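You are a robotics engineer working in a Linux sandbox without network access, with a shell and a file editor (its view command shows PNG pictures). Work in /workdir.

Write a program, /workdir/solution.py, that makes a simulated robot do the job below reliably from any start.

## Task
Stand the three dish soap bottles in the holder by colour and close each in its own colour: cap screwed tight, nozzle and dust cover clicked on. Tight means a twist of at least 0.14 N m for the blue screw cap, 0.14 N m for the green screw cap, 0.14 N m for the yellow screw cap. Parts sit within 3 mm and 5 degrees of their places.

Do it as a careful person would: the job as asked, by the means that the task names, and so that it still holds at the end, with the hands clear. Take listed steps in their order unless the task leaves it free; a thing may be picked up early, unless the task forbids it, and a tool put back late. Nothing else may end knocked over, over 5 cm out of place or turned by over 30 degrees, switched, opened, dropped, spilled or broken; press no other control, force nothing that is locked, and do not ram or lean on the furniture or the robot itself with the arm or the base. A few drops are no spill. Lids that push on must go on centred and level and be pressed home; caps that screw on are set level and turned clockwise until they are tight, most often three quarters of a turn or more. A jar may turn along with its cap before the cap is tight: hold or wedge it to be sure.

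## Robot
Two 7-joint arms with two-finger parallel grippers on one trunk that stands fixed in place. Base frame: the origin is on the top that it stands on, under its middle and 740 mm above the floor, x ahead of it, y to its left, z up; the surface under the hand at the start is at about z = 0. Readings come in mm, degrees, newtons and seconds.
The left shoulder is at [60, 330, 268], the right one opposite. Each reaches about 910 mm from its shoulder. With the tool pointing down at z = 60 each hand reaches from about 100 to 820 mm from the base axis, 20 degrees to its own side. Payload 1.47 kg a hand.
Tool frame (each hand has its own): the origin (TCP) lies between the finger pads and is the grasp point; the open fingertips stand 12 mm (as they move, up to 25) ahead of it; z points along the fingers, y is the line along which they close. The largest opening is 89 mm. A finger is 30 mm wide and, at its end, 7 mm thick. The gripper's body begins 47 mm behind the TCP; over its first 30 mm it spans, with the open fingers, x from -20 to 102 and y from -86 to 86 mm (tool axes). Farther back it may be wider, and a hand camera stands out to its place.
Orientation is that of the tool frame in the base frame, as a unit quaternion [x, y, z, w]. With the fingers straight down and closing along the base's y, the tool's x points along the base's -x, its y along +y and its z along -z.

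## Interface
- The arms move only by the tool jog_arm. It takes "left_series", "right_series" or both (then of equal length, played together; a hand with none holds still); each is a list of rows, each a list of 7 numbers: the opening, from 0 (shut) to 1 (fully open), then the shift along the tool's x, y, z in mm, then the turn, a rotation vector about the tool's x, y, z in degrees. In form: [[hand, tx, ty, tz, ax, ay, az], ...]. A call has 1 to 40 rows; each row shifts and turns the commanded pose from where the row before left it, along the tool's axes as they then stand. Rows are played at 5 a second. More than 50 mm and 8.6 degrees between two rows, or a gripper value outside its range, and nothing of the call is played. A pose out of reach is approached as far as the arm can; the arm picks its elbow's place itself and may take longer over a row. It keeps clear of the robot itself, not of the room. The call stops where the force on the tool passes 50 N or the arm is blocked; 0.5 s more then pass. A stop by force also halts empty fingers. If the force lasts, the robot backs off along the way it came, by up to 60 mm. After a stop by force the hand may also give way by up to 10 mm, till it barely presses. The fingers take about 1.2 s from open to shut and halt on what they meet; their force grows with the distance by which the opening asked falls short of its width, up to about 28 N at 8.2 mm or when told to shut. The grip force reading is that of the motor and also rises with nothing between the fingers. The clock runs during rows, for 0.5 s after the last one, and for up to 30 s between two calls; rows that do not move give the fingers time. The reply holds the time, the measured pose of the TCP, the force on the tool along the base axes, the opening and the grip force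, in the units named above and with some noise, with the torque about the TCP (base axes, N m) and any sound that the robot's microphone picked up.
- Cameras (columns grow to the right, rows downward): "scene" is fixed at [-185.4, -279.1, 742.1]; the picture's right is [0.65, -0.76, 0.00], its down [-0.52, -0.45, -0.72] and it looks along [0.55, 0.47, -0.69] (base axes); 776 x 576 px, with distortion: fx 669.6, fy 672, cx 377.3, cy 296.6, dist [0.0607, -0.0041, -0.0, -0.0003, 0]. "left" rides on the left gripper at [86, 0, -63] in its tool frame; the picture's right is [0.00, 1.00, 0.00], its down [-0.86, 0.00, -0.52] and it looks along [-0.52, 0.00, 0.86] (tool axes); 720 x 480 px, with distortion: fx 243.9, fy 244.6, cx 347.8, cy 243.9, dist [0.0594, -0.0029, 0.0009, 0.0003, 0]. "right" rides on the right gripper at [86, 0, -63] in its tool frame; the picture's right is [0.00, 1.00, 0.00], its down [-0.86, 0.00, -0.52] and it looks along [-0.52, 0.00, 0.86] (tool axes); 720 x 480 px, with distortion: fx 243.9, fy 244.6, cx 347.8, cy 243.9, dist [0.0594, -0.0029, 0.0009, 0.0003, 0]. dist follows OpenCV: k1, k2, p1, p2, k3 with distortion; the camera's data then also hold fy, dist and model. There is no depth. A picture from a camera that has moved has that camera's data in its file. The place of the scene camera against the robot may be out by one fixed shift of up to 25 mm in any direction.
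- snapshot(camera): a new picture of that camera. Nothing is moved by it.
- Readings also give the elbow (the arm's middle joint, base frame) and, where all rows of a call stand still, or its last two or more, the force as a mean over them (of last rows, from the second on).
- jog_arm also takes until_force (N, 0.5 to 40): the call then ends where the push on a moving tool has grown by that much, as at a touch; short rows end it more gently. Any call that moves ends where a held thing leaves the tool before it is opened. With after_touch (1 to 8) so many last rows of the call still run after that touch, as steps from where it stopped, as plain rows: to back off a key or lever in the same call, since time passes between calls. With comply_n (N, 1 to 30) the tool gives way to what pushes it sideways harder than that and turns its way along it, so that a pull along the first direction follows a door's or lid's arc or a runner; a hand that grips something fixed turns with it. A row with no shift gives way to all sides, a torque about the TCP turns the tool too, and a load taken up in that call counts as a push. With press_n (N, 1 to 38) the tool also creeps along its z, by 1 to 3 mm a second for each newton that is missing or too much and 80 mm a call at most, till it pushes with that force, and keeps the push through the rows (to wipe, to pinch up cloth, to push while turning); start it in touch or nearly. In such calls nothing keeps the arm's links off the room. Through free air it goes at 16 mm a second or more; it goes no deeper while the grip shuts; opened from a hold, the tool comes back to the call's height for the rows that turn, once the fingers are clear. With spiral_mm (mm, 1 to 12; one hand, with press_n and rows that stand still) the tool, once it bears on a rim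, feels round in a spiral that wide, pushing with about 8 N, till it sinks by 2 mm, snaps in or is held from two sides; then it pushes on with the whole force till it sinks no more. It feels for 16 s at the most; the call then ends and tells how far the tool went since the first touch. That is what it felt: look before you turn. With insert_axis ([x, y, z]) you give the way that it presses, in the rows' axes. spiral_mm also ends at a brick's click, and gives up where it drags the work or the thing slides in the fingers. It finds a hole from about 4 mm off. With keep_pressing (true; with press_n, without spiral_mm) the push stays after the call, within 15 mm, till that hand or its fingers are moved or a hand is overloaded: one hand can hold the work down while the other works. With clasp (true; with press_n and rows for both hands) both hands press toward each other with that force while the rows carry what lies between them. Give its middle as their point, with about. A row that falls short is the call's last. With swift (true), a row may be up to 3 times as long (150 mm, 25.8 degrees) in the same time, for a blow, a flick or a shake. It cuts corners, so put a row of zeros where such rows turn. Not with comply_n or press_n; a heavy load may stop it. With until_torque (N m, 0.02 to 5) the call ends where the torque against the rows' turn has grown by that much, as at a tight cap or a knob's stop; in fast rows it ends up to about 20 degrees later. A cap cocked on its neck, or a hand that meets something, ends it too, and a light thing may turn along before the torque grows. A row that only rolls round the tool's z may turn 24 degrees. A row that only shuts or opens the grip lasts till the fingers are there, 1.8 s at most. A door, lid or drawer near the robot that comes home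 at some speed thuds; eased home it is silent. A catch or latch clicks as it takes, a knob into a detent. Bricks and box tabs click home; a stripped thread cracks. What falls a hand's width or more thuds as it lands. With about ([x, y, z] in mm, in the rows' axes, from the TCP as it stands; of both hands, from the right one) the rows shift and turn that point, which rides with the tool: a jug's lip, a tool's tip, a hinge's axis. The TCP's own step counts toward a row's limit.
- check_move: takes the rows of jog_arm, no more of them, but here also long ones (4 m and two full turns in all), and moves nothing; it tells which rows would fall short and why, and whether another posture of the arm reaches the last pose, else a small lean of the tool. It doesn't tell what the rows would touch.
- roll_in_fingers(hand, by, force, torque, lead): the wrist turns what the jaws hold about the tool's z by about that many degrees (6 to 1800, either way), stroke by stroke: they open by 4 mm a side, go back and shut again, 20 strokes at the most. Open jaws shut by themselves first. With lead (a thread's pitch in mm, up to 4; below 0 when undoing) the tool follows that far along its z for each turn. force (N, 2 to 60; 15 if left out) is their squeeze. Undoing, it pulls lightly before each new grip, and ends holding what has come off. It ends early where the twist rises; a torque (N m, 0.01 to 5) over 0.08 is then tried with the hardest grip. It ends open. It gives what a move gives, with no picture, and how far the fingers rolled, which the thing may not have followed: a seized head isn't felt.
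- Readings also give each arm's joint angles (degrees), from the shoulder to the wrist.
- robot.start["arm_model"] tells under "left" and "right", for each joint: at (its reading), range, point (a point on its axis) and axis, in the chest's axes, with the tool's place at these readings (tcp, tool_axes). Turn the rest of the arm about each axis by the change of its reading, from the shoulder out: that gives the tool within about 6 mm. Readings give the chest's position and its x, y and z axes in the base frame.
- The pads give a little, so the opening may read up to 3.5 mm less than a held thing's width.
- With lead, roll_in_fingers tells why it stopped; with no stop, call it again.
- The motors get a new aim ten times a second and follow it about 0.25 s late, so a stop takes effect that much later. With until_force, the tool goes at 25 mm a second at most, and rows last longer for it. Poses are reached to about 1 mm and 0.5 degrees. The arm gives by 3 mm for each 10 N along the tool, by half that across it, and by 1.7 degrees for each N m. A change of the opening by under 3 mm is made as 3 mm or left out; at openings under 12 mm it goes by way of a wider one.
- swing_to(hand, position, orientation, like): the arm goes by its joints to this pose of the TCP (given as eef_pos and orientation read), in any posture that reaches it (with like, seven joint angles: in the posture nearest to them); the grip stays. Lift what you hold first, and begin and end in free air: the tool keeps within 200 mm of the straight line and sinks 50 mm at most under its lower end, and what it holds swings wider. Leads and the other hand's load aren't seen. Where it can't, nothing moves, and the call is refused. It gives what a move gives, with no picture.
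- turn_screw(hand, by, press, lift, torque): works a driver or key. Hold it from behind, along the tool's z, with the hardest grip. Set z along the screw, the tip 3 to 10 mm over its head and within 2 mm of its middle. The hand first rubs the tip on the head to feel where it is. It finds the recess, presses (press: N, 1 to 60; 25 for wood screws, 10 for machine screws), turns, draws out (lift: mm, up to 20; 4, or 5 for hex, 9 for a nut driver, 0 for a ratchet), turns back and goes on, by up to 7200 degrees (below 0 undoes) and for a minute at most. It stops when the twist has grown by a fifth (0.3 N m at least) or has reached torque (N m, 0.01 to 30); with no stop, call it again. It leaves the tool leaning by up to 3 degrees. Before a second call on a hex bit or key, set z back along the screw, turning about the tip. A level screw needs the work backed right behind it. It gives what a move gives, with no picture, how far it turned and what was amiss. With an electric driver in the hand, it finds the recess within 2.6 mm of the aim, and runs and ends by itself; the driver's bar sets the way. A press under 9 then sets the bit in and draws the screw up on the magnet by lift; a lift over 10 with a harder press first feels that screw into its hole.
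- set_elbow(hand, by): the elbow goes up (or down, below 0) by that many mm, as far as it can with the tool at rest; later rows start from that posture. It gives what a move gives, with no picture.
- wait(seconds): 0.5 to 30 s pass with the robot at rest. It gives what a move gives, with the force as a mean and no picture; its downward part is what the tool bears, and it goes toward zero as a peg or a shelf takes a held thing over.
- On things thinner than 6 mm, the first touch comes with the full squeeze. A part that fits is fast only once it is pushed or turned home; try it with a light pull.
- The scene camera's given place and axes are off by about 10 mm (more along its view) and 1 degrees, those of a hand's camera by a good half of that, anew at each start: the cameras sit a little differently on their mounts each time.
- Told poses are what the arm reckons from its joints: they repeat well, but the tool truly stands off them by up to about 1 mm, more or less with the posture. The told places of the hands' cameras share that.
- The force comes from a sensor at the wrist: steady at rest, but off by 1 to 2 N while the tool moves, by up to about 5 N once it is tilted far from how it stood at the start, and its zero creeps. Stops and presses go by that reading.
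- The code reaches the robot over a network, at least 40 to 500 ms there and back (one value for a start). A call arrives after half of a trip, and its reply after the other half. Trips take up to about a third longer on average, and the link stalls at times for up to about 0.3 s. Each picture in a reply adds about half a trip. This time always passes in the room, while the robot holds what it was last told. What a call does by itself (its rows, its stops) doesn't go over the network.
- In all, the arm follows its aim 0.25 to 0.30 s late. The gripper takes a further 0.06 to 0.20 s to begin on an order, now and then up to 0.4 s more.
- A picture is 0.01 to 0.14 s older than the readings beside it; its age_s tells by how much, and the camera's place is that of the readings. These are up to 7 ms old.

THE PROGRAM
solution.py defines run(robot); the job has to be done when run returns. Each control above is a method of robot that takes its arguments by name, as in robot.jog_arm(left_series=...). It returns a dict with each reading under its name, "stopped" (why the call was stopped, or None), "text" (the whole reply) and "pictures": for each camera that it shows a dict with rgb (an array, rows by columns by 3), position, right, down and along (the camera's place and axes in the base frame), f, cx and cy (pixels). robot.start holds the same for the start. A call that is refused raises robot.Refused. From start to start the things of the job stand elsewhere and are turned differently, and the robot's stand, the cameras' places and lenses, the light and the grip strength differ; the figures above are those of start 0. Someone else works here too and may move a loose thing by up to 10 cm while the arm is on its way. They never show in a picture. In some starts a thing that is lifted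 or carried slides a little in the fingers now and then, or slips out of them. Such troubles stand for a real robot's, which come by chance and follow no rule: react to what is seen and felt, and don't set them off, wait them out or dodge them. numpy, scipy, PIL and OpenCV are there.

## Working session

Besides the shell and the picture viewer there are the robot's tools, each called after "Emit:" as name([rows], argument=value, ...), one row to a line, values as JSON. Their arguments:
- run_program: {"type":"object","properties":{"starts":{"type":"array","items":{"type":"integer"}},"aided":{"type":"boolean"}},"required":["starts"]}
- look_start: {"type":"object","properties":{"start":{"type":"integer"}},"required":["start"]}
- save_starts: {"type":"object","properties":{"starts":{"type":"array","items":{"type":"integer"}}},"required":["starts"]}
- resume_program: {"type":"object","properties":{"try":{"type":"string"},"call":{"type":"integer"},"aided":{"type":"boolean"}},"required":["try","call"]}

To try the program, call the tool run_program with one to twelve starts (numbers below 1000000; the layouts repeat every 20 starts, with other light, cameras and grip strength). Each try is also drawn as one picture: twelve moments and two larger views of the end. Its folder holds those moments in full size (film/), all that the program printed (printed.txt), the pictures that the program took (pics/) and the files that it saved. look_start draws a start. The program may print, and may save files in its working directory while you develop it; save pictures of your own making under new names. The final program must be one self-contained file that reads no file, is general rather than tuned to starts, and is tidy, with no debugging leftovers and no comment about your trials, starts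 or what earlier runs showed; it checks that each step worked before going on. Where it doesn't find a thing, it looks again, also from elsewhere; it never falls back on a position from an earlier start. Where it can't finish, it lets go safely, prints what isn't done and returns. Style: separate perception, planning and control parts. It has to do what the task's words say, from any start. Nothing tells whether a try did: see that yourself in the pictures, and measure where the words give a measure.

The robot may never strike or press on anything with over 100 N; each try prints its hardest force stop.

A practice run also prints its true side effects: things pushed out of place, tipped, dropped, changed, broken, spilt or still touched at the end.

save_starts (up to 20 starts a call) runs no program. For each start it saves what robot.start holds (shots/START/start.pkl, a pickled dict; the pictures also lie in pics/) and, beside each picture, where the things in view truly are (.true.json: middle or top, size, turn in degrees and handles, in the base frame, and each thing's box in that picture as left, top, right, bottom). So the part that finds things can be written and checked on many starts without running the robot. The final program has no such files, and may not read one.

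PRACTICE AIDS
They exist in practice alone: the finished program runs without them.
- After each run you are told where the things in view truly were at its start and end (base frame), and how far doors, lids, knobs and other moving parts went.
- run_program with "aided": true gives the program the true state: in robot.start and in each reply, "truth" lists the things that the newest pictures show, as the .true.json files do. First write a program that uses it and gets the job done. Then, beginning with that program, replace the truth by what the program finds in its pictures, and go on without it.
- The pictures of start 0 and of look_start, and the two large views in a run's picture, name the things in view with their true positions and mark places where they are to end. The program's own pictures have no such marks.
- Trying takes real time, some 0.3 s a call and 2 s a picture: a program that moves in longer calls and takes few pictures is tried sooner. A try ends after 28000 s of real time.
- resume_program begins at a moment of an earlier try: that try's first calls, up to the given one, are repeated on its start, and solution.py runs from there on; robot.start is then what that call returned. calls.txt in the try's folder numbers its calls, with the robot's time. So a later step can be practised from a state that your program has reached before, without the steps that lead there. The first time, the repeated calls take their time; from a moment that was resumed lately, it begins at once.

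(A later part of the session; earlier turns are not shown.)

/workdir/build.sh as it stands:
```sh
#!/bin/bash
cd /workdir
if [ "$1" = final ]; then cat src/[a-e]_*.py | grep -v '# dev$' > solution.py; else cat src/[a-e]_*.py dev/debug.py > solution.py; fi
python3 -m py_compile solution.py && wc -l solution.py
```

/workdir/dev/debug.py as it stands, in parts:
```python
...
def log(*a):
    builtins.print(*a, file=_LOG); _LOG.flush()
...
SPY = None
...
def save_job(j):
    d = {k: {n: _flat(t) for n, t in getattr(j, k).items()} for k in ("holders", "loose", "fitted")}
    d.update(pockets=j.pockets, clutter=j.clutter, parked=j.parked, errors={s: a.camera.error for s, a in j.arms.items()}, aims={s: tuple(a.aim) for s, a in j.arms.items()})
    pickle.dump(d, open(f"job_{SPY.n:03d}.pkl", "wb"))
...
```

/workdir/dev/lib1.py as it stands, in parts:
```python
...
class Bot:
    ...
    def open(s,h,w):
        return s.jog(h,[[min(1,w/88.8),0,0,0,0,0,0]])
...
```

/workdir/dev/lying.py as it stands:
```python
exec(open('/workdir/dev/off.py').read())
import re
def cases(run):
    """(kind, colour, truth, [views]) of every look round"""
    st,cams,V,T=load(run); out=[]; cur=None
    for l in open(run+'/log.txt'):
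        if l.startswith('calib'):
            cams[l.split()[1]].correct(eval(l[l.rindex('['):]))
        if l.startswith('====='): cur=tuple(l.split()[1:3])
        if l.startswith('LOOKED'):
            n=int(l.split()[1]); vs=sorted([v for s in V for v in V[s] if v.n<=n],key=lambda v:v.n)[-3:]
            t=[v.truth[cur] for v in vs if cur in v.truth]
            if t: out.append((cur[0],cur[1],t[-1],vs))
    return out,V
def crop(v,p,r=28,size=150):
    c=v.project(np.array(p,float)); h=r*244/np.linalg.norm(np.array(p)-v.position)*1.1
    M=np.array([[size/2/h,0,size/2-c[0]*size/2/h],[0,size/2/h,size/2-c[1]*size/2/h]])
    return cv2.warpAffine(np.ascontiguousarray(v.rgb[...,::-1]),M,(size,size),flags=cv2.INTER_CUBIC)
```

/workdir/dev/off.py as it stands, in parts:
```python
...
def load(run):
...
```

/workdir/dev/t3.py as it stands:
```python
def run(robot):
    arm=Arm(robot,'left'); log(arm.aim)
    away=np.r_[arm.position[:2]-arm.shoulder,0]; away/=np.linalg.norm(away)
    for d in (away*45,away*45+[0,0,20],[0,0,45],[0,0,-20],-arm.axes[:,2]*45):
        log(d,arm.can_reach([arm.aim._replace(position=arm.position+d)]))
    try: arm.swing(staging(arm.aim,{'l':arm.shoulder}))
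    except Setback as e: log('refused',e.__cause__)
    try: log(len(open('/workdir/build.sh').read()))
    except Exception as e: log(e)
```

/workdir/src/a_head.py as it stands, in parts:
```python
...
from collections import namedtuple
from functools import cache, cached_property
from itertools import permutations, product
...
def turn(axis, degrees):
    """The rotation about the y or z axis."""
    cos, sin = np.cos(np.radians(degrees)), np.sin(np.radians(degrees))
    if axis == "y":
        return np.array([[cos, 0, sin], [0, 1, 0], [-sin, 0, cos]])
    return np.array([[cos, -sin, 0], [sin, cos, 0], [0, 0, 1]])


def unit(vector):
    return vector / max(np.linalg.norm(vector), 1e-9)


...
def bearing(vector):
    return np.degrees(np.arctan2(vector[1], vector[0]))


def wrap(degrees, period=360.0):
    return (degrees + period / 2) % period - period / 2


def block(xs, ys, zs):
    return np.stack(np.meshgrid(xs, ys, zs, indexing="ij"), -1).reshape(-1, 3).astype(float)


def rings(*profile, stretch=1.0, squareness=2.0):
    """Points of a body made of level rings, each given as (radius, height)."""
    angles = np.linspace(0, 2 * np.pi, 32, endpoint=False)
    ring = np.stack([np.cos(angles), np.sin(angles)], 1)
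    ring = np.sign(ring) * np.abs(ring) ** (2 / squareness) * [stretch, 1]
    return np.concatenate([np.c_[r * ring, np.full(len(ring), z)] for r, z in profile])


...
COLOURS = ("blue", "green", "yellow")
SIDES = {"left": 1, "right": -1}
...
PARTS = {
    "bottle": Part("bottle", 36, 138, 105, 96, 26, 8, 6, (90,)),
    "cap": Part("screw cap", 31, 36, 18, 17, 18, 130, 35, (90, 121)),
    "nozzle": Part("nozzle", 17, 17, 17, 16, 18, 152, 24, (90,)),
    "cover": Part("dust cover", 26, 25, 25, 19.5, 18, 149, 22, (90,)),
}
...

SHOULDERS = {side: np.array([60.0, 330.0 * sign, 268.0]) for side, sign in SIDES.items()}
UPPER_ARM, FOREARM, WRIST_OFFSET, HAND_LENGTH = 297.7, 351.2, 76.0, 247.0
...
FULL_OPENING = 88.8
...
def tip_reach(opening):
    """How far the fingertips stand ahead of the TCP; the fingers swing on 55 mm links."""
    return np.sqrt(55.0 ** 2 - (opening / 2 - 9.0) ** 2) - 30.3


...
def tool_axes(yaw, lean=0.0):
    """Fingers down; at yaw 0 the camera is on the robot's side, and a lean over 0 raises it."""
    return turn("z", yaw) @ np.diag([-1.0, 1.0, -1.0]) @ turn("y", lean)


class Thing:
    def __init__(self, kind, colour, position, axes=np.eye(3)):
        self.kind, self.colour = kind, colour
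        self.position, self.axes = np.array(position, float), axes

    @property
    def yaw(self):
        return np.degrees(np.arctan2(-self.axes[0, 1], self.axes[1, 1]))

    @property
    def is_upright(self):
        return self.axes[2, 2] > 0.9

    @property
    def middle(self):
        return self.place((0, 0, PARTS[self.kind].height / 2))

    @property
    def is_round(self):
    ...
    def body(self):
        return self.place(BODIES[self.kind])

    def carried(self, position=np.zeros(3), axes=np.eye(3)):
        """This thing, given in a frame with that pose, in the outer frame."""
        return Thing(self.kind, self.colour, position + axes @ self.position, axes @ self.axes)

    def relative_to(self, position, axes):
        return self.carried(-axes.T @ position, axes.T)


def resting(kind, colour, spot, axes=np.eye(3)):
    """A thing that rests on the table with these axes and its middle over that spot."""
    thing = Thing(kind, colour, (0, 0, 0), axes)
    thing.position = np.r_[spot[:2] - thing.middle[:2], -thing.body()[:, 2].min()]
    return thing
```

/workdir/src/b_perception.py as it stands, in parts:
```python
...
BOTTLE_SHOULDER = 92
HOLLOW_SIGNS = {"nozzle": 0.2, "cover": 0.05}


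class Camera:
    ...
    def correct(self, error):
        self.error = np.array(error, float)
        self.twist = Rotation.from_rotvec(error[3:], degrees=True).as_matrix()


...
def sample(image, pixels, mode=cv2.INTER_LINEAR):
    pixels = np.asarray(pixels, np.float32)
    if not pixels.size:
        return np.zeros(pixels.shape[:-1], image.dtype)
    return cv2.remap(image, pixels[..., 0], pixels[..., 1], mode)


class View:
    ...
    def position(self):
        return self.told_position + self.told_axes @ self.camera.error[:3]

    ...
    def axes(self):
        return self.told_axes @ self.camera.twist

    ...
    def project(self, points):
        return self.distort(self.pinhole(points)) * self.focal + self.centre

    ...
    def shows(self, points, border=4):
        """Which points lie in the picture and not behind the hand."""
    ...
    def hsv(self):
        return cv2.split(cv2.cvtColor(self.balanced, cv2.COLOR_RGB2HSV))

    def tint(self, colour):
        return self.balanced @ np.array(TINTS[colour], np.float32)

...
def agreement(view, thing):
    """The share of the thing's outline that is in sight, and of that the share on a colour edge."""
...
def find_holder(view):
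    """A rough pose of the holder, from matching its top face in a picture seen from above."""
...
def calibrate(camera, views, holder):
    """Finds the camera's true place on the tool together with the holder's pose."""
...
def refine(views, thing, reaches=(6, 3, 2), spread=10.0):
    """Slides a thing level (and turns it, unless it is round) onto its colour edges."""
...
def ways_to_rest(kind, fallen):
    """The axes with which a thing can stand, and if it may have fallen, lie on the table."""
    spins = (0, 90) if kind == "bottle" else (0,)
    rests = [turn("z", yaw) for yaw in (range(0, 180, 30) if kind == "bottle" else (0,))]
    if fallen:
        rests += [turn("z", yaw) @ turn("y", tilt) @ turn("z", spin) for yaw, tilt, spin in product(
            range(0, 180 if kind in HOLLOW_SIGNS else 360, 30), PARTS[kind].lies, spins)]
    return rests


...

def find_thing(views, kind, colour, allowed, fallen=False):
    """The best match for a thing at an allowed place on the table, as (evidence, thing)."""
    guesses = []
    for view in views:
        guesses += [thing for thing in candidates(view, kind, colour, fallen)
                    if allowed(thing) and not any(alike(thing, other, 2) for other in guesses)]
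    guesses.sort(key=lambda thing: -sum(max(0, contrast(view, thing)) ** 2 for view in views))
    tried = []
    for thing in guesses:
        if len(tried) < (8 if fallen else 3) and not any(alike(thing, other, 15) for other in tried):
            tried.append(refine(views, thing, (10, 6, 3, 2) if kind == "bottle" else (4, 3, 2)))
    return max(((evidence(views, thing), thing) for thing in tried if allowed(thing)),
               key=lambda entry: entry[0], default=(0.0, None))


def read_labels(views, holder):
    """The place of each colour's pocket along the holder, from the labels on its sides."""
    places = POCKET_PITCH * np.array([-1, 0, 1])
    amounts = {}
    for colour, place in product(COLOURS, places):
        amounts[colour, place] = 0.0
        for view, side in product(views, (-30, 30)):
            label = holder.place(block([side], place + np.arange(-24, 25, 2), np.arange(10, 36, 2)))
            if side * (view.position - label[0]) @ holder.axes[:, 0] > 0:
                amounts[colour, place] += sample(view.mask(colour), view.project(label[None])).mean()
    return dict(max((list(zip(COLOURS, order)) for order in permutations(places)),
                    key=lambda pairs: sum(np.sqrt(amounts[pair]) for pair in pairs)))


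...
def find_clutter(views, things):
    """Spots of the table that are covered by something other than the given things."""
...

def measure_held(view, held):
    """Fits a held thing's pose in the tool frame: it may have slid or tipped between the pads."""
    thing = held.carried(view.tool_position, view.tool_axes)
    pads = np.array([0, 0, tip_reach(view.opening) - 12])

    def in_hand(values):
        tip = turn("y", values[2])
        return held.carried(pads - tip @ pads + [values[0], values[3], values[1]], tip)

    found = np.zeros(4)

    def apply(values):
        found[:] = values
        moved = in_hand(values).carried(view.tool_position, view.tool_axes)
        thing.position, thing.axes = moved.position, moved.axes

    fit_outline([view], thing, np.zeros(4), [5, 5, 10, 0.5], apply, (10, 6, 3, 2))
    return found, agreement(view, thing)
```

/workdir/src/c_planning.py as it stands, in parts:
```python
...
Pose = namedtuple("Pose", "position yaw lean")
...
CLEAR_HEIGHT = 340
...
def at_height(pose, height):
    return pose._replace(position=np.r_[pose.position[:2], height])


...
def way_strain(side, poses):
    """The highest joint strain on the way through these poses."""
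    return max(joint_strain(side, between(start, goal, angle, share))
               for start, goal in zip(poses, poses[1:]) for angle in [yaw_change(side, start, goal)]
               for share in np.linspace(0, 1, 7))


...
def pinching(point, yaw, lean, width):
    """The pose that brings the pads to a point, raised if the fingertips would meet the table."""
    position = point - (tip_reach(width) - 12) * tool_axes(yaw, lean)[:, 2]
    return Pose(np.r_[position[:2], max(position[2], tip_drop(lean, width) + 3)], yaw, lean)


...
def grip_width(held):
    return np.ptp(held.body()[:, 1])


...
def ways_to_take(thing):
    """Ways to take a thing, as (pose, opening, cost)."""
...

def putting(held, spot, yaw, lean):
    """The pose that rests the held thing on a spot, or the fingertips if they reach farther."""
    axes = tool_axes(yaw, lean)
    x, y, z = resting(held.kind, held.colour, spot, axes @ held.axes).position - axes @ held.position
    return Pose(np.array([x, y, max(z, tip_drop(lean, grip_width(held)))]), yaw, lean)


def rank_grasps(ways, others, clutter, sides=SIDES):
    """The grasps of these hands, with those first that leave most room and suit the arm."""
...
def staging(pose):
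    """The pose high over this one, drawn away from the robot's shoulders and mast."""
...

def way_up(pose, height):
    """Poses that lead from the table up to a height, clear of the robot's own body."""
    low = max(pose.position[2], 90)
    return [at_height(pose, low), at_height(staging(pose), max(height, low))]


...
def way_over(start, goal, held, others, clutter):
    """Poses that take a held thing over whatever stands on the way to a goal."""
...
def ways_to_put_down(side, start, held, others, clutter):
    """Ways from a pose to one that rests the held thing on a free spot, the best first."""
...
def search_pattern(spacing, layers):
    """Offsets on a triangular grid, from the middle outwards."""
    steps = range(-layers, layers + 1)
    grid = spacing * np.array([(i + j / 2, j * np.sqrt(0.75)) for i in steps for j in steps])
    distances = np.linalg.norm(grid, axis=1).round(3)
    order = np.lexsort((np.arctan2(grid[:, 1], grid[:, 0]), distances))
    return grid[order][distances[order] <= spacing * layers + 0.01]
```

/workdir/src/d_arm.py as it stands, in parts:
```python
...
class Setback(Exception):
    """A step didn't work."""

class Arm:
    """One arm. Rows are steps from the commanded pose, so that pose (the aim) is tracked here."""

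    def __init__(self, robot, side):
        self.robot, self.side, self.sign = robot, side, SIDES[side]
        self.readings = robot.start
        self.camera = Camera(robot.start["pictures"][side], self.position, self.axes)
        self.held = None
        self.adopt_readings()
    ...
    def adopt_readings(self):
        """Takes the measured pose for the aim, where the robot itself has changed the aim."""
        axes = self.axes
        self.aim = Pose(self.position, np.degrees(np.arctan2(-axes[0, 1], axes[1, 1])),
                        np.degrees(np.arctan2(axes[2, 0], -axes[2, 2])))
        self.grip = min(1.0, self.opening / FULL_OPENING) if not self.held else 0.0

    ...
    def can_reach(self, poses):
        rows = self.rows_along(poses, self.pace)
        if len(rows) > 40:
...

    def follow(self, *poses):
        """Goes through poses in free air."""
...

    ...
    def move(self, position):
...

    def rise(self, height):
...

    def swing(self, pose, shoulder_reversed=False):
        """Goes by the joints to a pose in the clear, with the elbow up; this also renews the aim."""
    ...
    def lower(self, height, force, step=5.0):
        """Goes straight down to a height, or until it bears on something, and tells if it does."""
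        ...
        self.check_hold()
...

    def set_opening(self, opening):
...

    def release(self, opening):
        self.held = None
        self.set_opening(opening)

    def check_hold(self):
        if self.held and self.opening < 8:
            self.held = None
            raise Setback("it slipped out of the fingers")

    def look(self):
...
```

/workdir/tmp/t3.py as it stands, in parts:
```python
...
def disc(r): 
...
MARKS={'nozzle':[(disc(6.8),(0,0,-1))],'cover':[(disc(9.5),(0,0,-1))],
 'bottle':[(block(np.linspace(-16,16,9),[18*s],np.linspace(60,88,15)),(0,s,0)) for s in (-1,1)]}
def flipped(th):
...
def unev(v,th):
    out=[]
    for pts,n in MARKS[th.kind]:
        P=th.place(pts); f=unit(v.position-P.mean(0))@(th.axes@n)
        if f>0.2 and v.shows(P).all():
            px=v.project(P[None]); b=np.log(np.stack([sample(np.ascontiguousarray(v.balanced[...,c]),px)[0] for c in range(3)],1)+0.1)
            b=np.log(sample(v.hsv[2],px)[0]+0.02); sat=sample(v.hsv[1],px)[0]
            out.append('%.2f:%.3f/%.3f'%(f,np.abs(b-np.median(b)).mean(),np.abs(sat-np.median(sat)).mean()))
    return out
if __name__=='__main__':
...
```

View /workdir/tmp/a.png

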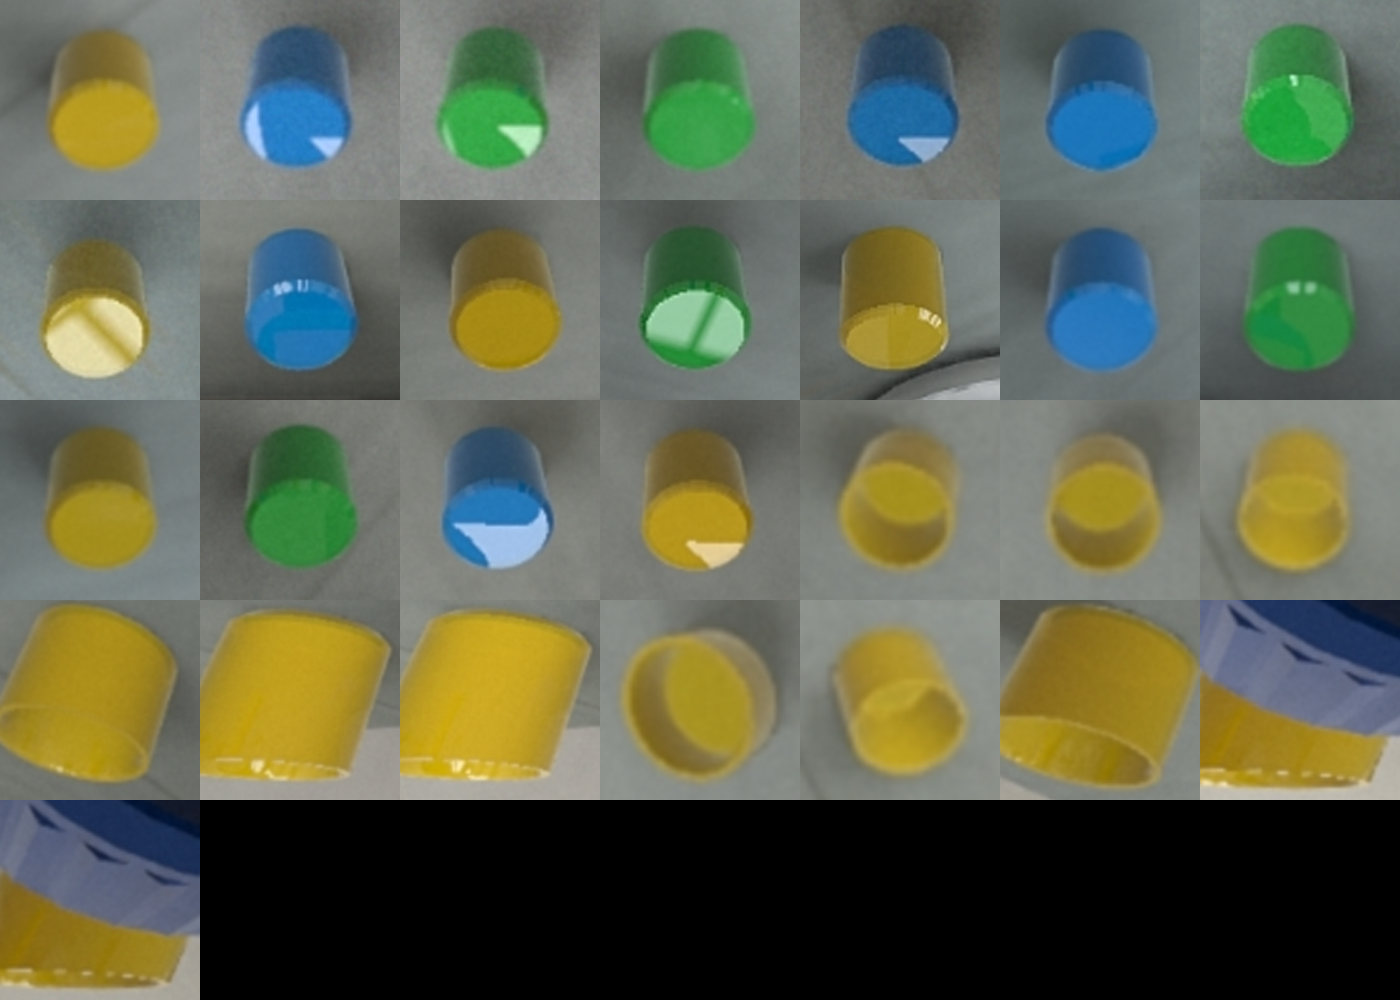

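```bash
cd /workdir && python3 - <<'EOF'
s=open('/workdir/tmp/t3.py').read()
a=s.index("            px=v.project"); b=s.index("    return out")
s=s[:a]+'''            px=v.project(P[None]); val=sample(v.hsv[2],px)[0]; tint=sample(v.tint(th.colour),px)[0]
            out.append('%.2f:%.2f'%(f,1-np.percentile(val,15)/np.median(val[tint>=np.percentile(tint,75)])))
'''+s[b:]
s=s.replace("np.linspace(60,88,15)","np.linspace(68,88,15)")
open('/workdir/tmp/t3.py','w').write(s)
EOF
python3 tmp/t3.py
cat > tmp/t4.py <<'EOF'
__name__='x'
exec(open('/workdir/tmp/t3.py').read())
for run in sorted(glob.glob('runs/018_*')+glob.glob('runs/016_*')):
    st,cams,V,T=load(run); res={'cover':[],'nozzle':[]}
    for l in open(run+'/log.txt'):
        if l.startswith('calib'): cams[l.split()[1]].correct(eval(l[l.rindex('['):]))
    for v in V['left']+V['right']:
        if not 60<v.tool_position[2]<100: continue
        for (kind,colour),t in v.truth.items():
            c=np.array(t['centre'])
            if kind in res and t['tilt']<3 and c[2]<14 and np.linalg.norm((c-v.tool_position)[:2])<10:
                th=refine([v],resting(kind,colour,c)); res[kind]+=[colour[0]+x for x in unev(v,flipped(th))]
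    print(run[-7:],res)
EOF
python3 tmp/t4.py
```

```text
t3 cover blue 90 150.0 dir 59 ['0.32:0.22', '0.30:0.10'] ['0.49:0.07']
t3 cover green 90 75.0 dir -14 ['0.33:0.06'] ['0.32:0.15']
t3 cover yellow 90 180.0 dir 89 [] ['0.31:0.20']
t3 nozzle blue 88 63.0 dir 154 ['0.24:0.37', '0.41:0.24'] ['0.48:0.22']
t3 nozzle blue 180 51.0 dir 0 [] ['0.81:0.72', '0.82:0.71', '0.81:0.65']
t3 nozzle green 88 -4.0 dir 85 ['0.48:0.16'] ['0.34:0.65']
t3 nozzle yellow 88 -4.0 dir 85 [] ['0.30:0.21']
t3 nozzle yellow 88 -1.0 dir 93 ['0.44:0.20'] []
t6 cover blue 90 180.0 dir 90 ['0.21:0.09'] ['0.27:0.28']
t6 cover green 90 -74.0 dir 15 ['0.30:0.06'] ['0.22:0.18']
t6 cover yellow 90 134.0 dir 43 ['0.32:0.10'] ['0.33:0.15']
t6 nozzle green 88 88.0 dir 164 ['0.30:0.22', '0.29:0.20'] ['0.46:0.29']
t6 nozzle green 88 -150.0 dir 126 ['0.31:0.42'] ['0.45:0.22', '0.48:0.21']
t6 nozzle yellow 88 -142.0 dir 127 ['0.52:0.36'] ['0.49:0.22']
t6 bottle yellow 90 -45.0 dir -134 ['0.87:-0.00', '0.88:-0.00', '0.95:0.00'] ['0.92:0.29', '0.92:0.28', '0.90:0.30']
12 cover blue 90 90.0 dir 0 ['0.33:0.11'] ['0.23:0.23']
12 cover green 90 -74.0 dir 15 ['0.36:0.05'] ['0.32:0.15']
12 cover yellow 180 -159.0 dir 0 [] ['0.92:0.22', '0.94:0.23', '0.86:0.09']
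12 nozzle blue 180 80.0 dir 0 [] ['0.74:0.65', '0.75:0.74', '0.84:0.56']
12 nozzle green 180 103.0 dir 0 [] ['0.91:0.74', '0.95:0.66', '0.89:0.69']
12 nozzle yellow 88 58.0 dir 145 ['0.26:0.37'] ['0.26:0.18']
12 bottle yellow 90 -150.0 dir 119 ['0.73:0.23', '0.76:0.21', '0.73:0.21'] ['0.80:-0.01', '0.64:0.04', '0.81:0.03']
_start1 {'cover': ['b0.79:0.01', 'g0.79:0.01', 'y0.79:-0.00'], 'nozzle': ['y0.79:0.03', 'b0.79:0.10', 'g0.80:0.01']}
start11 {'cover': ['b0.78:0.01', 'g0.78:0.00', 'y0.77:0.01'], 'nozzle': ['b0.78:0.06', 'g0.77:0.04', 'y0.77:0.06']}
start13 {'cover': ['b0.83:0.02', 'y0.63:0.01', 'g0.82:0.01', 'y0.83:0.01'], 'nozzle': ['y0.83:0.07', 'b0.82:0.11', 'g0.82:0.04']}
start17 {'cover': ['g0.80:0.01', 'b0.80:0.02', 'g0.79:0.01', 'y0.80:0.01'], 'nozzle': ['y0.81:0.06', 'b0.79:0.08', 'g0.79:0.09']}
start18 {'cover': [], 'nozzle': []}
start19 {'cover': ['b0.80:0.01', 'g0.77:-0.01', 'y0.57:0.02'], 'nozzle': ['y0.80:0.08', 'b0.77:0.10', 'g0.77:0.08']}
_start2 {'cover': ['b0.80:0.01', 'g0.80:0.01', 'y0.60:0.02', 'y0.80:0.01'], 'nozzle': ['b0.78:0.06', 'g0.80:0.07', 'y0.80:0.05']}
_start9 {'cover': [], 'nozzle': []}
_start0 {'cover': ['y0.81:0.01', 'b0.79:0.01', 'g0.79:0.02'], 'nozzle': ['b0.81:0.12', 'g0.79:0.06', 'y0.79:0.08']}
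start10 {'cover': ['g0.79:0.00', 'b0.81:0.01'], 'nozzle': ['b0.78:0.15', 'y0.79:0.14', 'g0.80:0.04']}
start18 {'cover': ['b0.79:0.02', 'g0.81:0.01', 'y0.82:-0.03'], 'nozzle': ['b0.82:0.06', 'g0.82:0.05', 'y0.82:0.07']}
start19 {'cover': ['b0.79:0.01', 'y0.80:0.01', 'g0.77:-0.01', 'y0.56:0.01'], 'nozzle': ['y0.80:0.09', 'b0.77:0.09', 'g0.76:0.08']}
_start3 {'cover': ['b0.78:0.01', 'g0.77:0.00', 'y0.78:0.00'], 'nozzle': ['b0.77:0.07', 'g0.78:0.05', 'y0.77:0.14']}
_start5 {'cover': [], 'nozzle': []}
_start9 {'cover': ['g0.77:0.01', 'b0.80:0.01', 'y0.79:0.01'], 'nozzle': ['g0.77:0.11', 'b0.80:0.11', 'y0.79:0.06']}
```

```bash
cd /workdir && for f in $(grep -l "slipped" runs/*/log.txt); do echo "== $f"; grep -B6 -A5 "SETBACK.*slipped" $f | grep -v "in hand\|confirm\|check" | cut -c1-330; done 2>/dev/null | head -80
```

```text
== runs/016_start18/log.txt
84 jog_ l 157.6  [313.7, 289.3, 107.7] yaw89.7 F [-0.7, 0.3, 0.4] Tz 0.0 w 36.0 28.3 q [11, -33, -2, 168, -2, 45, -80] 
held [ -0.4   0.  107.7] 36.159703293131685 36.0
85 snap left 
86 jog_ l 159.3  [313.8, 278.5, 276.4] yaw89.7 F [0.1, 0.4, -0.7] Tz -0.01 w 0.0 12.1 q [11, -45, 0, 146, 0, 79, -79] ['stopped in row 6 (left hand): the held thing left the tool']
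SETBACK bottle yellow it slipped out of the fingers
87 jog_ l 160.8  [313.2, 278.7, 339.9] yaw89.7 F [-0.5, 0.2, -0.5] Tz 0.0 w 0.0 22.7 q [12, -43, 0, 135, 0, 88, -79] 
88 swin l 164.3 {'position': [230.0, 110.0, 340.0]} [230.3, 109.6, 340.2] yaw-180.0 F [-0.3, 0.3, -0.2] Tz 0.0 w 0.0 22.9 q [53, -39, 0, 132, 0, 87, 53] 
89 snap left 
real time 239 cpu 25
== runs/016_start9/log.txt
46 jog_ r 98.1  [394.7, -202.5, 107.5] yaw-132.6 F [0.5, -0.2, 0.5] Tz -0.01 w 36.0 23.2 q [20, -10, 1, 150, 0, 40, -27] 
held [  0.3   0.  107.5] 36.20498593744773 36.0
47 snap right 
48 jog_ r 100.7  [388.8, -171.1, 270.2] yaw-128.6 F [0.4, -0.1, 0.0] Tz 0.0 w 0.0 19.1 q [22, -22, 3, 131, 1, 70, -27] ['heard: thud', 'stopped in row 7 (right hand): the held thing left the tool']
SETBACK bottle blue it slipped out of the fingers
49 jog_ r 102.1  [388.7, -171.0, 340.1] yaw-128.7 F [0.3, 0.1, -0.3] Tz 0.0 w 0.0 18.5 q [22, -22, 3, 120, 1, 82, -27] 
50 swin r 104.5 {'position': [230.0, -110.0, 340.0]} [229.7, -110.2, 340.0] yaw-180.0 F [0.4, 0.0, -0.1] Tz 0.0 w 0.0 18.6 q [50, -39, 2, 132, 1, 87, 51] 
51 snap right [('blue dish soap bottle', [395.0, -203.0, 69.0], 0)]
real time 147 cpu 23
== runs/017_start18/log.txt
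339 jog_ r 619.5  [387.4, -202.4, 29.3] yaw-110.0 F [-0.2, -0.1, -0.1] Tz 0.0 w 30.7 28.0 q [22, 3, -1, 154, 0, 24, -49] 
held [ 0.4  0.  29.3] 30.935736473936295 30.7
340 snap right [('yellow screw cap', [388.0, -201.0, 18.0], 0)]
341 jog_ r 622.9  [338.1, -95.2, 200.4] yaw-91.6 F [-0.1, -0.2, 0.0] Tz -0.01 w 0.0 15.8 q [31, -19, 8, 140, 3, 58, -51] ['heard: thud', 'stopped in row 10 (right hand): the held thing left the tool']
SETBACK cap yellow it slipped out of the fingers
===== cap yellow
342 jog_ r 625.0  [338.4, -94.9, 339.9] yaw-91.6 F [-0.1, -0.3, -0.2] Tz -0.01 w 0.0 15.8 q [31, -22, 7, 120, 3, 82, -51] 
343 swin r 627.4 {'position': [380.0, -230.0, 340.0]} [380.1, -230.3, 339.7] yaw180.0 F [-0.2, -0.2, -0.2] Tz -0.01 w 0.0 15.6 q [16, -28, 1, 125, 1, 83, 17] 
344 snap right [('yellow screw cap', [329.0, -192.0, 18.0], 0)]
345 swin r 629.6 {'position': [230.0, -110.0, 340.0]} [229.6, -110.3, 339.6] yaw-179.8 F [-0.2, -0.2, -0.1] Tz -0.01 w 0.0 15.6 q [50, -39, 2, 132, 1, 87, 51] 
== runs/018_start9/log.txt
46 jog_ r 104.7  [395.0, -202.3, 107.3] yaw-132.7 F [0.7, 0.6, 0.2] Tz 0.0 w 36.0 23.2 q [20, -10, 1, 149, 0, 40, -27] 
held [  0.4   0.  107.3] 36.08958821917081 36.0
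47 snap right 
48 jog_ r 107.0  [388.9, -161.2, 269.9] yaw-127.4 F [0.5, -0.4, 0.3] Tz 0.0 w 0.0 12.6 q [23, -21, 4, 131, 1, 70, -27] ['heard: thud', 'stopped in row 8 (right hand): the held thing left the tool']
SETBACK bottle blue it slipped out of the fingers
===== bottle blue
49 jog_ r 108.5  [388.6, -161.3, 340.3] yaw-127.3 F [0.2, -0.2, -0.3] Tz 0.0 w 0.0 18.3 q [23, -21, 4, 120, 2, 82, -27] 
50 swin r 110.2 {'position': [380.0, -230.0, 340.0]} [379.9, -230.1, 340.0] yaw179.9 F [0.9, -0.2, 0.0] Tz 0.0 w 0.0 18.5 q [16, -28, 1, 125, 0, 83, 17] 
51 snap right [('blue dish soap bottle', [392.0, -204.0, 69.0], 0)]
52 swin r 112.0 {'position': [230.0, -110.0, 340.0]} [229.2, -109.9, 340.2] yaw-179.9 F [0.0, 0.3, -0.2] Tz 0.0 w 0.0 18.6 q [50, -39, 2, 132, 1, 87, 51] 
```

```bash
cd /workdir && python3 - <<'EOF'
p='/workdir/src/a_head.py'; s=open(p).read()
s=s.replace('''SHOULDERS = {side''','''# What tells the ends of a part apart: the shade in an open foot, or the print under a bottle's neck.
# "faces" holds the points and the outward normal of each patch, "least" the least shade that counts,
# and "length" that of the coloured part.
Mark = namedtuple("Mark", "faces least length")
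MARKS = {
    "bottle": Mark([(block(np.linspace(-16, 16, 9), [18 * s], np.linspace(68, 88, 15)), (0, s, 0))
                    for s in (-1, 1)], 0.12, 113),
    "nozzle": Mark([(disc(6.8), (0, 0, -1))], 0.33, 17),
    "cover": Mark([(disc(9.5), (0, 0, -1))], 0.07, 25),
}

SHOULDERS = {side''')
s=s.replace('''def rings(''','''def disc(radius):
    square = block(*[np.linspace(-radius, radius, 11)] * 2, [0])
    return square[np.linalg.norm(square, axis=1) <= radius]


def rings(''')
s=s.replace('''    @property
    def yaw(self):''','''    @property
    def name(self):
        return self.kind, self.colour

    @property
    def yaw(self):''')
open(p,'w').write(s)

p='/workdir/src/b_perception.py'; s=open(p).read()
s=s.replace('HOLLOW_SIGNS = {"nozzle": 0.2, "cover": 0.05}\n','').replace("180 if kind in HOLLOW_SIGNS else 360","180 if kind in MARKS else 360")
s=s.replace('''def read_labels(''','''def shade_at_mark(views, thing):
    """How much darker than its purest colour a thing looks at its mark, in the views facing that."""
    mark, shades = MARKS[thing.kind], []
    for view, (points, normal) in product(views, mark.faces):
        points = thing.place(points)
        if (unit(view.position - points.mean(0)) @ thing.axes @ normal > 0.45
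                and view.shows(points).all() and agreement(view, thing)[1] > 0.6):
            value, tint = (sample(image, view.project(points[None]))[0]
                           for image in (view.hsv[2], view.tint(thing.colour)))
            purest = np.median(value[tint >= np.percentile(tint, 75)])
            shades.append(1 - np.percentile(value, 15) / purest)
    log("shades", np.round(100 * np.array(shades)))  # dev
    return np.mean(shades or mark.least)


def right_way_round(views, thing):
    """The thing as it is or end over end, where its outline doesn't tell which."""
    if thing.kind not in MARKS or thing.kind == "bottle" and thing.is_upright:
        return thing
    flipped = Thing(*thing.name, thing.place((0, 0, MARKS[thing.kind].length)),
                    thing.axes @ turn("y", 180))
    return max(thing, refine(views, flipped), key=lambda each: shade_at_mark(views, each))


def read_labels(''')
s=s[:s.index("\n\ndef measure_held")]
open(p,'w').write(s)

p='/workdir/src/c_planning.py'; s=open(p).read()
s=s.replace('''def putting(''','''def ways_to_view(thing, yaws):
    """Poses from which the camera looks at a thing aslant between the open fingers."""
    top = thing.body()[:, 2].max()
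    return [(Pose(thing.middle * [1, 1, 0] + turn("z", yaw) @ [-0.5 * height, 0, height], yaw, 0),
             FULL_OPENING, height / 5) for yaw in yaws for height in top + np.array([55, 100, 190])]


def putting(''')
s=s.replace('''def way_up(pose''','''def ways_out(pose):
    """Ways up from a pose: straight, or first a step aside, should the robot's body be in the way."""
    steps = [(0, 0, 0), (45, 0, 20), (0, -45, 20), (0, 45, 20), -45 * tool_axes(*pose[1:])[:, 2]]
    starts = [pose._replace(position=pose.position + step) for step in steps]
    return [[start] + way_up(start, CLEAR_HEIGHT) for start in starts]


def way_up(pose''')
s=s.replace("resting(held.kind, held.colour, spot,","resting(*held.name, spot,")
open(p,'w').write(s)

p='/workdir/src/d_arm.py'; s=open(p).read()
s=s.replace('''class Arm:''','''class DeadEnd(Setback):
    """A step didn't work, and trying again won't help."""


class Arm:''')
s=s.replace('''    def check_hold(self):''','''    def roll(self, degrees, **options):
        """Turns a screw cap stroke by stroke and returns the robot's account of that."""
        self.held = None
        self.readings = self.robot.roll_in_fingers(hand=self.side, by=degrees, force=25,
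                                                   lead=3 if degrees > 0 else -3, **options)
        self.adopt_readings()
        return self.readings["text"]

    def check_hold(self):''')
open(p,'w').write(s)
EOF
cat > src/e_job.py <<'EOF'


ATTEMPTS = 6
SEAT_TOLERANCE = 2

# Where the hands look from, as x, y towards the hand's own side, and yaw.
LOOKOUTS = [(380, 230, 180), (230, 110, 180), (300, 90, 0)]
MORE_LOOKOUTS = [(420, 60, 180), (330, 330, 270), (400, 330, 90), (260, 0, 90)]
# Where they look at the holder from, as the offset from its middle and yaw.
HOLDER_LOOKOUTS = [((-90, 0, 190), 0), ((0, -60, 165), 90), ((0, 0, 115), 90), ((0, 0, 165), 180),
                   ((0, 60, 165), 270)]

# The height of the rim that a part has to pass at its place, and how far under it the part's foot
# is once it has found the way in. Then how to feel for it: force, step and spacing of the taps.
Entry = namedtuple("Entry", "rim depth force step spacing")
ENTRIES = {
    "bottle": Entry(40, 15, 7, 4, 3.0),
    "cap": Entry(146, 6.5, 3, 2, 2.0),
    "nozzle": Entry(166, 2.5, 3, 2, 1.8),
    "cover": Entry(169, 18.1, 3, 2, 1.8),
}
PUSH_FITS = ("nozzle", "cover")


class Job:
    def __init__(self, robot):
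        self.arms = {side: Arm(robot, side) for side in SIDES}
        self.parked = set()
        self.holders, self.pockets = {}, {}
        self.loose, self.fitted = {}, {}
        self.unsettled = set()
        self.clutter = np.zeros((0, 2))

    def others(self, thing=None):
        known = [*self.holders.values()][:1] + [*self.loose.values(), *self.fitted.values()]
        return [other for other in known if other is not thing]

    # ----- Getting about -----

    def travel(self, arm, pose):
        """Takes an empty hand over everything to a pose in the clear."""
        if arm.aim.position[2] < CLEAR_HEIGHT - 5:
            ways = ways_out(arm.aim)
            arm.follow(*next(filter(arm.can_reach, ways), ways[0]))
        arm.swing(pose)

    def park(self, arm):
        """Takes an arm aside. The left one also turns its bulging shoulder away from the work."""
        if arm.side not in self.parked:
            self.travel(arm, Pose(np.array([380.0, 620 * arm.sign, 380]), 180, 0))
            if arm.side == "left":
                arm.swing(arm.aim, shoulder_reversed=True)
            self.parked.add(arm.side)

    def use(self, side):
        """Gives that arm the table to itself."""
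        for other in self.arms.values():
            if other.side != side:
                self.park(other)
        arm = self.arms[side]
        if side == "left" and side in self.parked:
            arm.swing(arm.aim)
        self.parked.discard(side)
        return arm

    def approach(self, ways, others, height):
        """Brings the hand that is best placed for one of the ways over it, down to that height."""
        grasps = sorted(rank_grasps(ways, others, self.clutter),
                        key=lambda grasp: grasp.cost + 2 * (grasp.side in self.parked))
        for grasp in unlike(grasp for grasp in grasps if grasp.clearance > 0)[:12]:
            log("grasp", grasp)  # dev
            arm, pose = self.use(grasp.side), grasp.pose
            over = at_height(pose, max(height, pose.position[2]))
            try:
                self.travel(arm, staging(pose))
            except Setback:
                continue
            if arm.can_reach([over, pose, *way_up(pose, CLEAR_HEIGHT)]):
                arm.grip = grasp.opening / FULL_OPENING
                arm.follow(over)
                return arm, grasp
        raise Setback("no hand can get at it")

    # ----- Getting to know the table -----

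    def look_out(self, side, lookout):
        x, y, yaw = lookout
        arm = self.use(side)
        self.travel(arm, Pose(np.array([x, y * arm.sign, CLEAR_HEIGHT], float), yaw * arm.sign, 0))
        if arm.grip < 1:
            arm.set_opening(FULL_OPENING)
        return arm.look()

    def look_at(self, thing, *choices):
        """Close views of a thing, one for each choice of yaws that a hand can get to."""
        views = []
        for yaws in choices:
            with suppress(Setback):
                arm, _ = self.approach(ways_to_view(thing, yaws), self.others() + [thing], 0)
                views.append(arm.look())
        return views

    def survey(self):
        views = [view for side in SIDES for view in self.measure_holder(side)]
        self.pockets = read_labels(views, self.holders["left"])
        matches = [find_thing(views, name) for name in product(PARTS, COLOURS)]
        for weight, thing in sorted(matches, key=lambda match: -match[0]):
            log("recognise", round(weight, 1), thing and (thing.kind, thing.colour, thing.position, round(thing.yaw)))  # dev
            if weight > 1.1 and is_apart(thing, self.loose.values()):
                self.loose[thing.name] = thing
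        self.clutter = find_clutter(views, self.others())

    def measure_holder(self, side):
        """Finds the holder with one hand and calibrates that hand's camera on it."""
        arm = self.arms[side]
        views = [self.look_out(side, lookout) for lookout in LOOKOUTS[:-1]]
        for lookout in LOOKOUTS[-1:] + MORE_LOOKOUTS:
            views.append(self.look_out(side, lookout))
            holder = find_holder(views[-1])
            if holder is None:
                continue
            for (x, y, z), yaw in HOLDER_LOOKOUTS:
                pose = Pose(holder.place((x, y * arm.sign, z)), holder.yaw + yaw * arm.sign, 0)
                arm.follow(at_height(arm.aim, max(arm.aim.position[2], 165)),
                           at_height(pose, max(z, 165)), pose)
                views.append(arm.look())
            quality = calibrate(arm.camera, views, holder)
            log("calib", side, quality, holder.position, holder.yaw, arm.camera.error.round(2).tolist())  # dev
            if quality > 0.7:
                self.holders[side] = holder
                return views
        raise Setback("the holder wasn't found")

    def inspect(self, guess):
        """Takes a close look where a part seems to be, and enters it however it stands or lies."""
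        def allowed(thing):
            return not is_apart(thing, [guess], 60) and is_apart(thing, self.others())

        views = self.look_at(guess, range(0, 360, 30))
        if views:
            views += self.look_at(guess, bearing(views[0].axes[:, 2]) + np.array([75, 105, 255, 285]))
        weight, thing = find_thing(views, guess.name, allowed, fallen=True)
        log("inspect", round(weight, 2), thing and (thing.middle, thing.axes[:, 2]))  # dev
        if weight < 0.35 * max(len(views), 2):
            return
        if abs(thing.axes[2, 2]) < 0.9:
            heading = bearing(thing.axes[:, 2])
            views += self.look_at(thing, *[heading + end + np.array([0, -25, 25]) for end in (0, 180)])
        self.loose[thing.name] = right_way_round(views, refine(views, thing))
        log("inspected", thing.name, self.loose[thing.name].middle, self.loose[thing.name].axes[:, 2], SPY.truth.get(thing.colour + " " + {"bottle": "dish soap bottle"}.get(thing.kind, PARTS[thing.kind].name)))  # dev

    def search(self, name):
        """Looks for a part with both hands, from more and more places."""
        views, ruled_out = [], []
        sides = sorted(SIDES, key=lambda side: side in self.parked)
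        for lookouts, side in product((LOOKOUTS, MORE_LOOKOUTS), sides):
            views += [self.look_out(side, lookout) for lookout in lookouts]
            for _ in range(2):
                weight, guess = find_thing(
                    views, name, lambda thing: is_apart(thing, self.others() + ruled_out), fallen=True)
                log("search", round(weight, 2), guess and (guess.middle, guess.axes[:, 2]))  # dev
                if weight < 1:
                    break
                self.inspect(guess)
                if name in self.loose:
                    return
                ruled_out.append(guess)
        raise DeadEnd("it is nowhere in sight")

    def locate(self, name):
        if name in self.unsettled:
            self.unsettled.remove(name)
            self.inspect(self.loose.pop(name))
        if name not in self.loose:
            self.search(name)
        return self.loose[name]

    def confirm(self, view, thing):
        """Corrects the thing's place by a close view, and tells how far that moved it."""
        seen = refine([view], thing.carried(), (12, 6, 3, 2), 4.0)
        shift = seen.middle - thing.middle
        distance, turned = np.linalg.norm(shift), abs(wrap(seen.yaw - thing.yaw))
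        log("confirm", thing.kind, thing.colour, "sight %.2f share %.2f" % agreement(view, seen), thing.middle, shift, "turned %.1f" % turned)  # dev
        if agreement(view, seen)[1] < 0.55 or distance > 7 or turned > 15:
            del self.loose[thing.name]
            raise Setback("it isn't where it was")
        if thing.kind != "bottle" or distance > 3:
            thing.position = thing.position + shift
        return distance

    # ----- Picking up and putting down -----

    def pick(self, thing):
        arm, grasp = self.approach(ways_to_take(thing), self.others(thing),
                                   thing.body()[:, 2].max() + 50)
        offset = grasp.pose.position - thing.position
        self.confirm(arm.look(), thing)
        arm.move(np.r_[(thing.position + offset)[:2], arm.aim.position[2] - 12])
        if arm.lower(grasp.pose.position[2], 5):
            self.unsettled.add(thing.name)
            raise Setback("the fingers met something")
        if self.confirm(arm.look(), thing) > 3:
            raise Setback("it has shifted")
        del self.loose[thing.name]
        arm.grasp(thing)
        return arm

    def put_down(self, arm, keep_clear=()):
        """Sets the held thing on a free spot, upright if the hand can lean that far."""
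        held, others = arm.held, self.others() + list(keep_clear)
        ways = ways_to_put_down(arm.side, arm.aim, held, others, self.clutter)
        way = next(filter(arm.can_reach, ways), None)
        if way is None:
            raise Setback("there is no place to put it down")
        log("put", ways.index(way) if way is ways[0] else "later", way[-1], "strain %.0f" % way_strain(arm.side, way))  # dev
        arm.follow(*way[:-1])
        arm.lower(way[-1].position[2] - 10, 4, 2)
        thing = held.carried(arm.position, arm.axes)
        arm.release(18)
        self.loose[held.name] = resting(*held.name, thing.middle, thing.axes)

    def pick_upright(self, name):
        """Picks a part up from straight above, if need be after standing it up in the open."""
        for _ in range(6):
            thing = self.locate(name)
            arm = self.pick(thing)
            if thing.is_upright and abs(arm.aim.lean) < 2:
                return arm
            self.put_down(arm)
            if not thing.is_upright:
                self.unsettled.add(name)
        raise Setback("it won't stand up")

    def clear_the_way(self):
        """Moves small parts that would be hard to get at once the bottles stand in the holder."""
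        bottles = [self.place_of("left", name) for name in product(PARTS, COLOURS)]
        for name in product(("cap", *PUSH_FITS), COLOURS):
            thing = self.locate(name)
            now, later = (rank_grasps(ways_to_take(thing), [self.holders["left"]] + extra,
                                      self.clutter)[0].cost for extra in ([], bottles))
            log("way", thing.kind, thing.colour, round(now), round(later))  # dev
            if later > now + 25:
                self.put_down(self.pick(thing), bottles)

    # ----- Assembling -----

    def place_of(self, side, name):
        (kind, colour), holder = name, self.holders[side]
        return Thing(kind, colour, holder.place((0, self.pockets[colour], PARTS[kind].seat)),
                     turn("z", holder.yaw + 90))

    def over_place(self, arm, place, height):
        """The pose that holds the part with its foot at that height over its place."""
        yaw = self.holders[arm.side].yaw + 90 * arm.sign
        if place.kind == "bottle" and abs(arm.held.axes[0, 0]) < 0.7:
            yaw += 90 * arm.sign
        return Pose(np.r_[place.position[:2], height] - tool_axes(yaw) @ arm.held.position, yaw, 0)

    def bring(self, arm):
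        """Carries the held part over its place and returns that; a push fit's follows the cap."""
        place = self.place_of(arm.side, arm.held.name)
        goal = self.over_place(arm, place, ENTRIES[place.kind].rim + 22)
        arm.follow(*way_over(arm.aim, goal, arm.held, self.others(), self.clutter))
        if place.kind in PUSH_FITS:
            view = arm.look()
            cap = refine([view], self.place_of(arm.side, ("cap", place.colour)), (8, 4, 2, 2), 3.0)
            log("cap at", (cap.position - place.position)[:2], agreement(view, cap))  # dev
            if agreement(view, cap)[1] > 0.5:
                place.position[:2] = cap.position[:2]
        return place

    def feel_in(self, arm, place):
        """Taps round the place with the held part until the part finds its way in."""
        entry = ENTRIES[place.kind]
        start = self.over_place(arm, place, entry.rim + 8).position

        def tap(offset):
            arm.move(start + offset)
            arm.lower(start[2] - 14 - entry.rim + place.position[2], entry.force, entry.step)
            return start[2] - 8 - arm.position[2]

        # A first tap beside the opening tells how far a push fit has slid down in the fingers.
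        sag = 0.0
        if place.kind in PUSH_FITS:
            sag = -tap(6 * arm.axes[:, 1] * [1, 1, 0])
            log("sag %.1f" % sag)  # dev
            arm.rise(start[2])
            if abs(sag) > 5:
                raise Setback("it has slid in the fingers")
        for offset in search_pattern(entry.spacing, 2):
            depth = tap(np.r_[offset, 0]) + sag
            log("tap", place.kind, offset, "depth %.1f" % depth, "off", (arm.position - start)[:2])  # dev
            if depth > entry.depth:
                return
            arm.rise(start[2])
        raise Setback("it didn't find its way in")

    def fasten(self, arm, place):
        """Screws or pushes the part home and lets go of it."""
        if place.kind == "cap":
            if not any("twist at the wrist rose" in arm.roll(720, torque=0.2) for _ in range(4)):
                raise Setback("it doesn't get tight")
            return
        if place.kind in PUSH_FITS:
            arm.lower(arm.held.position[2] + place.position[2] - 10, 14, 1.5)
            log("pushed %.1f" % (arm.position[2] - arm.held.position[2]))  # dev
        arm.release(16)

    def press_top(self, arm, place, force):
        """Presses on the part with the shut fingertips and tells how far it stands too high."""
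        top = place.position[2] + PARTS[place.kind].height + tip_reach(0)
        arm.rise(max(top, arm.aim.position[2] + 10) + 14)
        arm.set_opening(0)
        arm.move(np.r_[place.position[:2], arm.aim.position[2] - 4])
        arm.lower(top - 14, force, 1.5)
        log("top", place.kind, place.colour, "%.1f" % (arm.position[2] - top))  # dev
        return arm.position[2] - top

    def take_off(self, arm, place, excess):
        """Takes hold again of a bottle or cap that sits badly, so that it can be fitted anew."""
        part, thing = PARTS[place.kind], place.carried((0, 0, excess))
        pose = pinching(thing.place((0, 0, part.grip)), place.yaw + 180 * (arm.sign < 0), 0, part.width)
        arm.rise(arm.aim.position[2] + 10)
        arm.set_opening(part.width + part.play)
        arm.follow(at_height(pose, arm.aim.position[2]))
        arm.lower(pose.position[2], 5)
        if place.kind == "cap":
            arm.roll(-900)
            thing.position[2] = arm.position[2] + thing.position[2] - pose.position[2]
        arm.grasp(thing)

    def install(self, name):
        arm = self.pick_upright(name)
        place, fastened = self.bring(arm), True
        try:
            self.feel_in(arm, place)
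            self.fasten(arm, place)
        except Setback:
            if arm.held:
                raise
            fastened = place.kind != "cap"
        excess = self.press_top(arm, place, 24 if place.kind in PUSH_FITS else 6)
        if excess > SEAT_TOLERANCE and place.kind in PUSH_FITS:
            excess = self.press_top(arm, place, 34)
        if excess < -SEAT_TOLERANCE:
            raise Setback("it isn't at its place")
        if excess > SEAT_TOLERANCE or not fastened:
            if place.kind in PUSH_FITS:
                raise DeadEnd("it doesn't go home")
            self.take_off(arm, place, excess)
            raise Setback("it doesn't sit right")
        self.fitted[name] = place

    # ----- The whole job -----

    def empty_hands(self):
        for arm in self.arms.values():
            if arm.held:
                name = arm.held.name
                self.put_down(arm)
                self.unsettled.add(name)

    def withdraw(self):
        for arm in self.arms.values():
            self.park(arm)

    def attempt(self, label, step, *arguments):
        """Repeats a step until it has worked, and tells whether it has."""
        for _ in range(ATTEMPTS):
            try:
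                self.empty_hands()
                log("=====", label); save_job(self)  # dev
                step(*arguments)
                return True
            except Setback as setback:
                print(f"{label}: {setback}")
                log("SETBACK", label, setback)  # dev
                if isinstance(setback, DeadEnd):
                    break
        for arm in self.arms.values():
            arm.let_go()
        return False

    def work(self):
        labels = {(kind, colour): f"{colour} {PARTS[kind].name}"
                  for kind, colour in product(PARTS, COLOURS)}
        if self.attempt("looking round", self.survey):
            self.attempt("making room", self.clear_the_way)
            given_up = set()
            for (kind, colour), label in labels.items():
                if colour not in given_up and not self.attempt(label, self.install, (kind, colour)):
                    given_up.add(colour)
        self.attempt("withdrawing", self.withdraw)
        missing = [label for name, label in labels.items() if name not in self.fitted]
        print("Not done: " + ", ".join(missing) if missing else "All three bottles are closed.")


def run(robot):
    Job(robot).work()
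EOF
python3 - <<'EOF'
p='/workdir/src/a_head.py'; s=open(p).read()
s=s.replace("from functools import","from contextlib import suppress\nfrom functools import")
s+='''

def is_apart(thing, others, distance=12):
    """Whether the thing's middle is at least that far from those of the other parts."""
    return all(other.kind == "holder" or np.linalg.norm(thing.middle - other.middle) > distance
               for other in others)
'''
open(p,'w').write(s)
p='/workdir/src/b_perception.py'; s=open(p).read()
s=s.replace("def find_thing(views, kind, colour, allowed, fallen=False):","def find_thing(views, name, allowed=lambda thing: True, fallen=False):")
s=s.replace("    guesses = []\n    for view in views:","    (kind, colour), guesses = name, []\n    for view in views:")
open(p,'w').write(s)
p='/workdir/src/d_arm.py'; s=open(p).read()
s=s.replace('''    def release(self, opening):
        self.held = None
        self.set_opening(opening)
''','''    def grasp(self, thing):
        """Shuts the fingers on a thing, which that centres between them."""
        opening = self.opening
        self.set_opening(0)
        held = thing.relative_to(self.position, self.axes)
        held.position[1] = 0
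        log("held", held.position, grip_width(held), self.opening)  # dev
        if not -5 < self.opening - grip_width(held) < 3:
            self.set_opening(opening)
            raise Setback("the grip missed it")
        self.held = held

    def release(self, play):
        self.held = None
        self.set_opening(self.opening + play)

    def let_go(self):
        """As a last resort, sets a held thing down on whatever is under it."""
        with suppress(Setback):
            if self.held:
                self.lower(0, 4)
                self.release(18)
''')
open(p,'w').write(s)
EOF
./build.sh && grep -h "roll " runs/018_start9/log.txt | head -2 | cut -c1-700
```

```text
1520 solution.py
143 roll l 314.6 {'by': 720, 'force': 25, 'torque': 0.2, 'lead': 3} [391.0, 134.2, 159.7] yaw139.1 F [0.1, 0.0, -0.2] Tz -0.01 w 46.0 0.1 q [26, -11, 5, 141, 2, 50, -12] ['fingers rolled: 545.0', 'strokes: 6', 'stopped: the twist at the wrist rose to the torque asked for']
163 roll r 390.0 {'by': 720, 'force': 25, 'torque': 0.2, 'lead': 3} [389.2, 50.1, 159.0] yaw141.5 F [-0.1, -0.4, -0.3] Tz -0.01 w 46.4 0.0 q [43, 10, 6, 116, -1, 53, 88] ['fingers rolled: 517.0', 'strokes: 5', 'stopped: the twist at the wrist rose to the torque asked for']
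```

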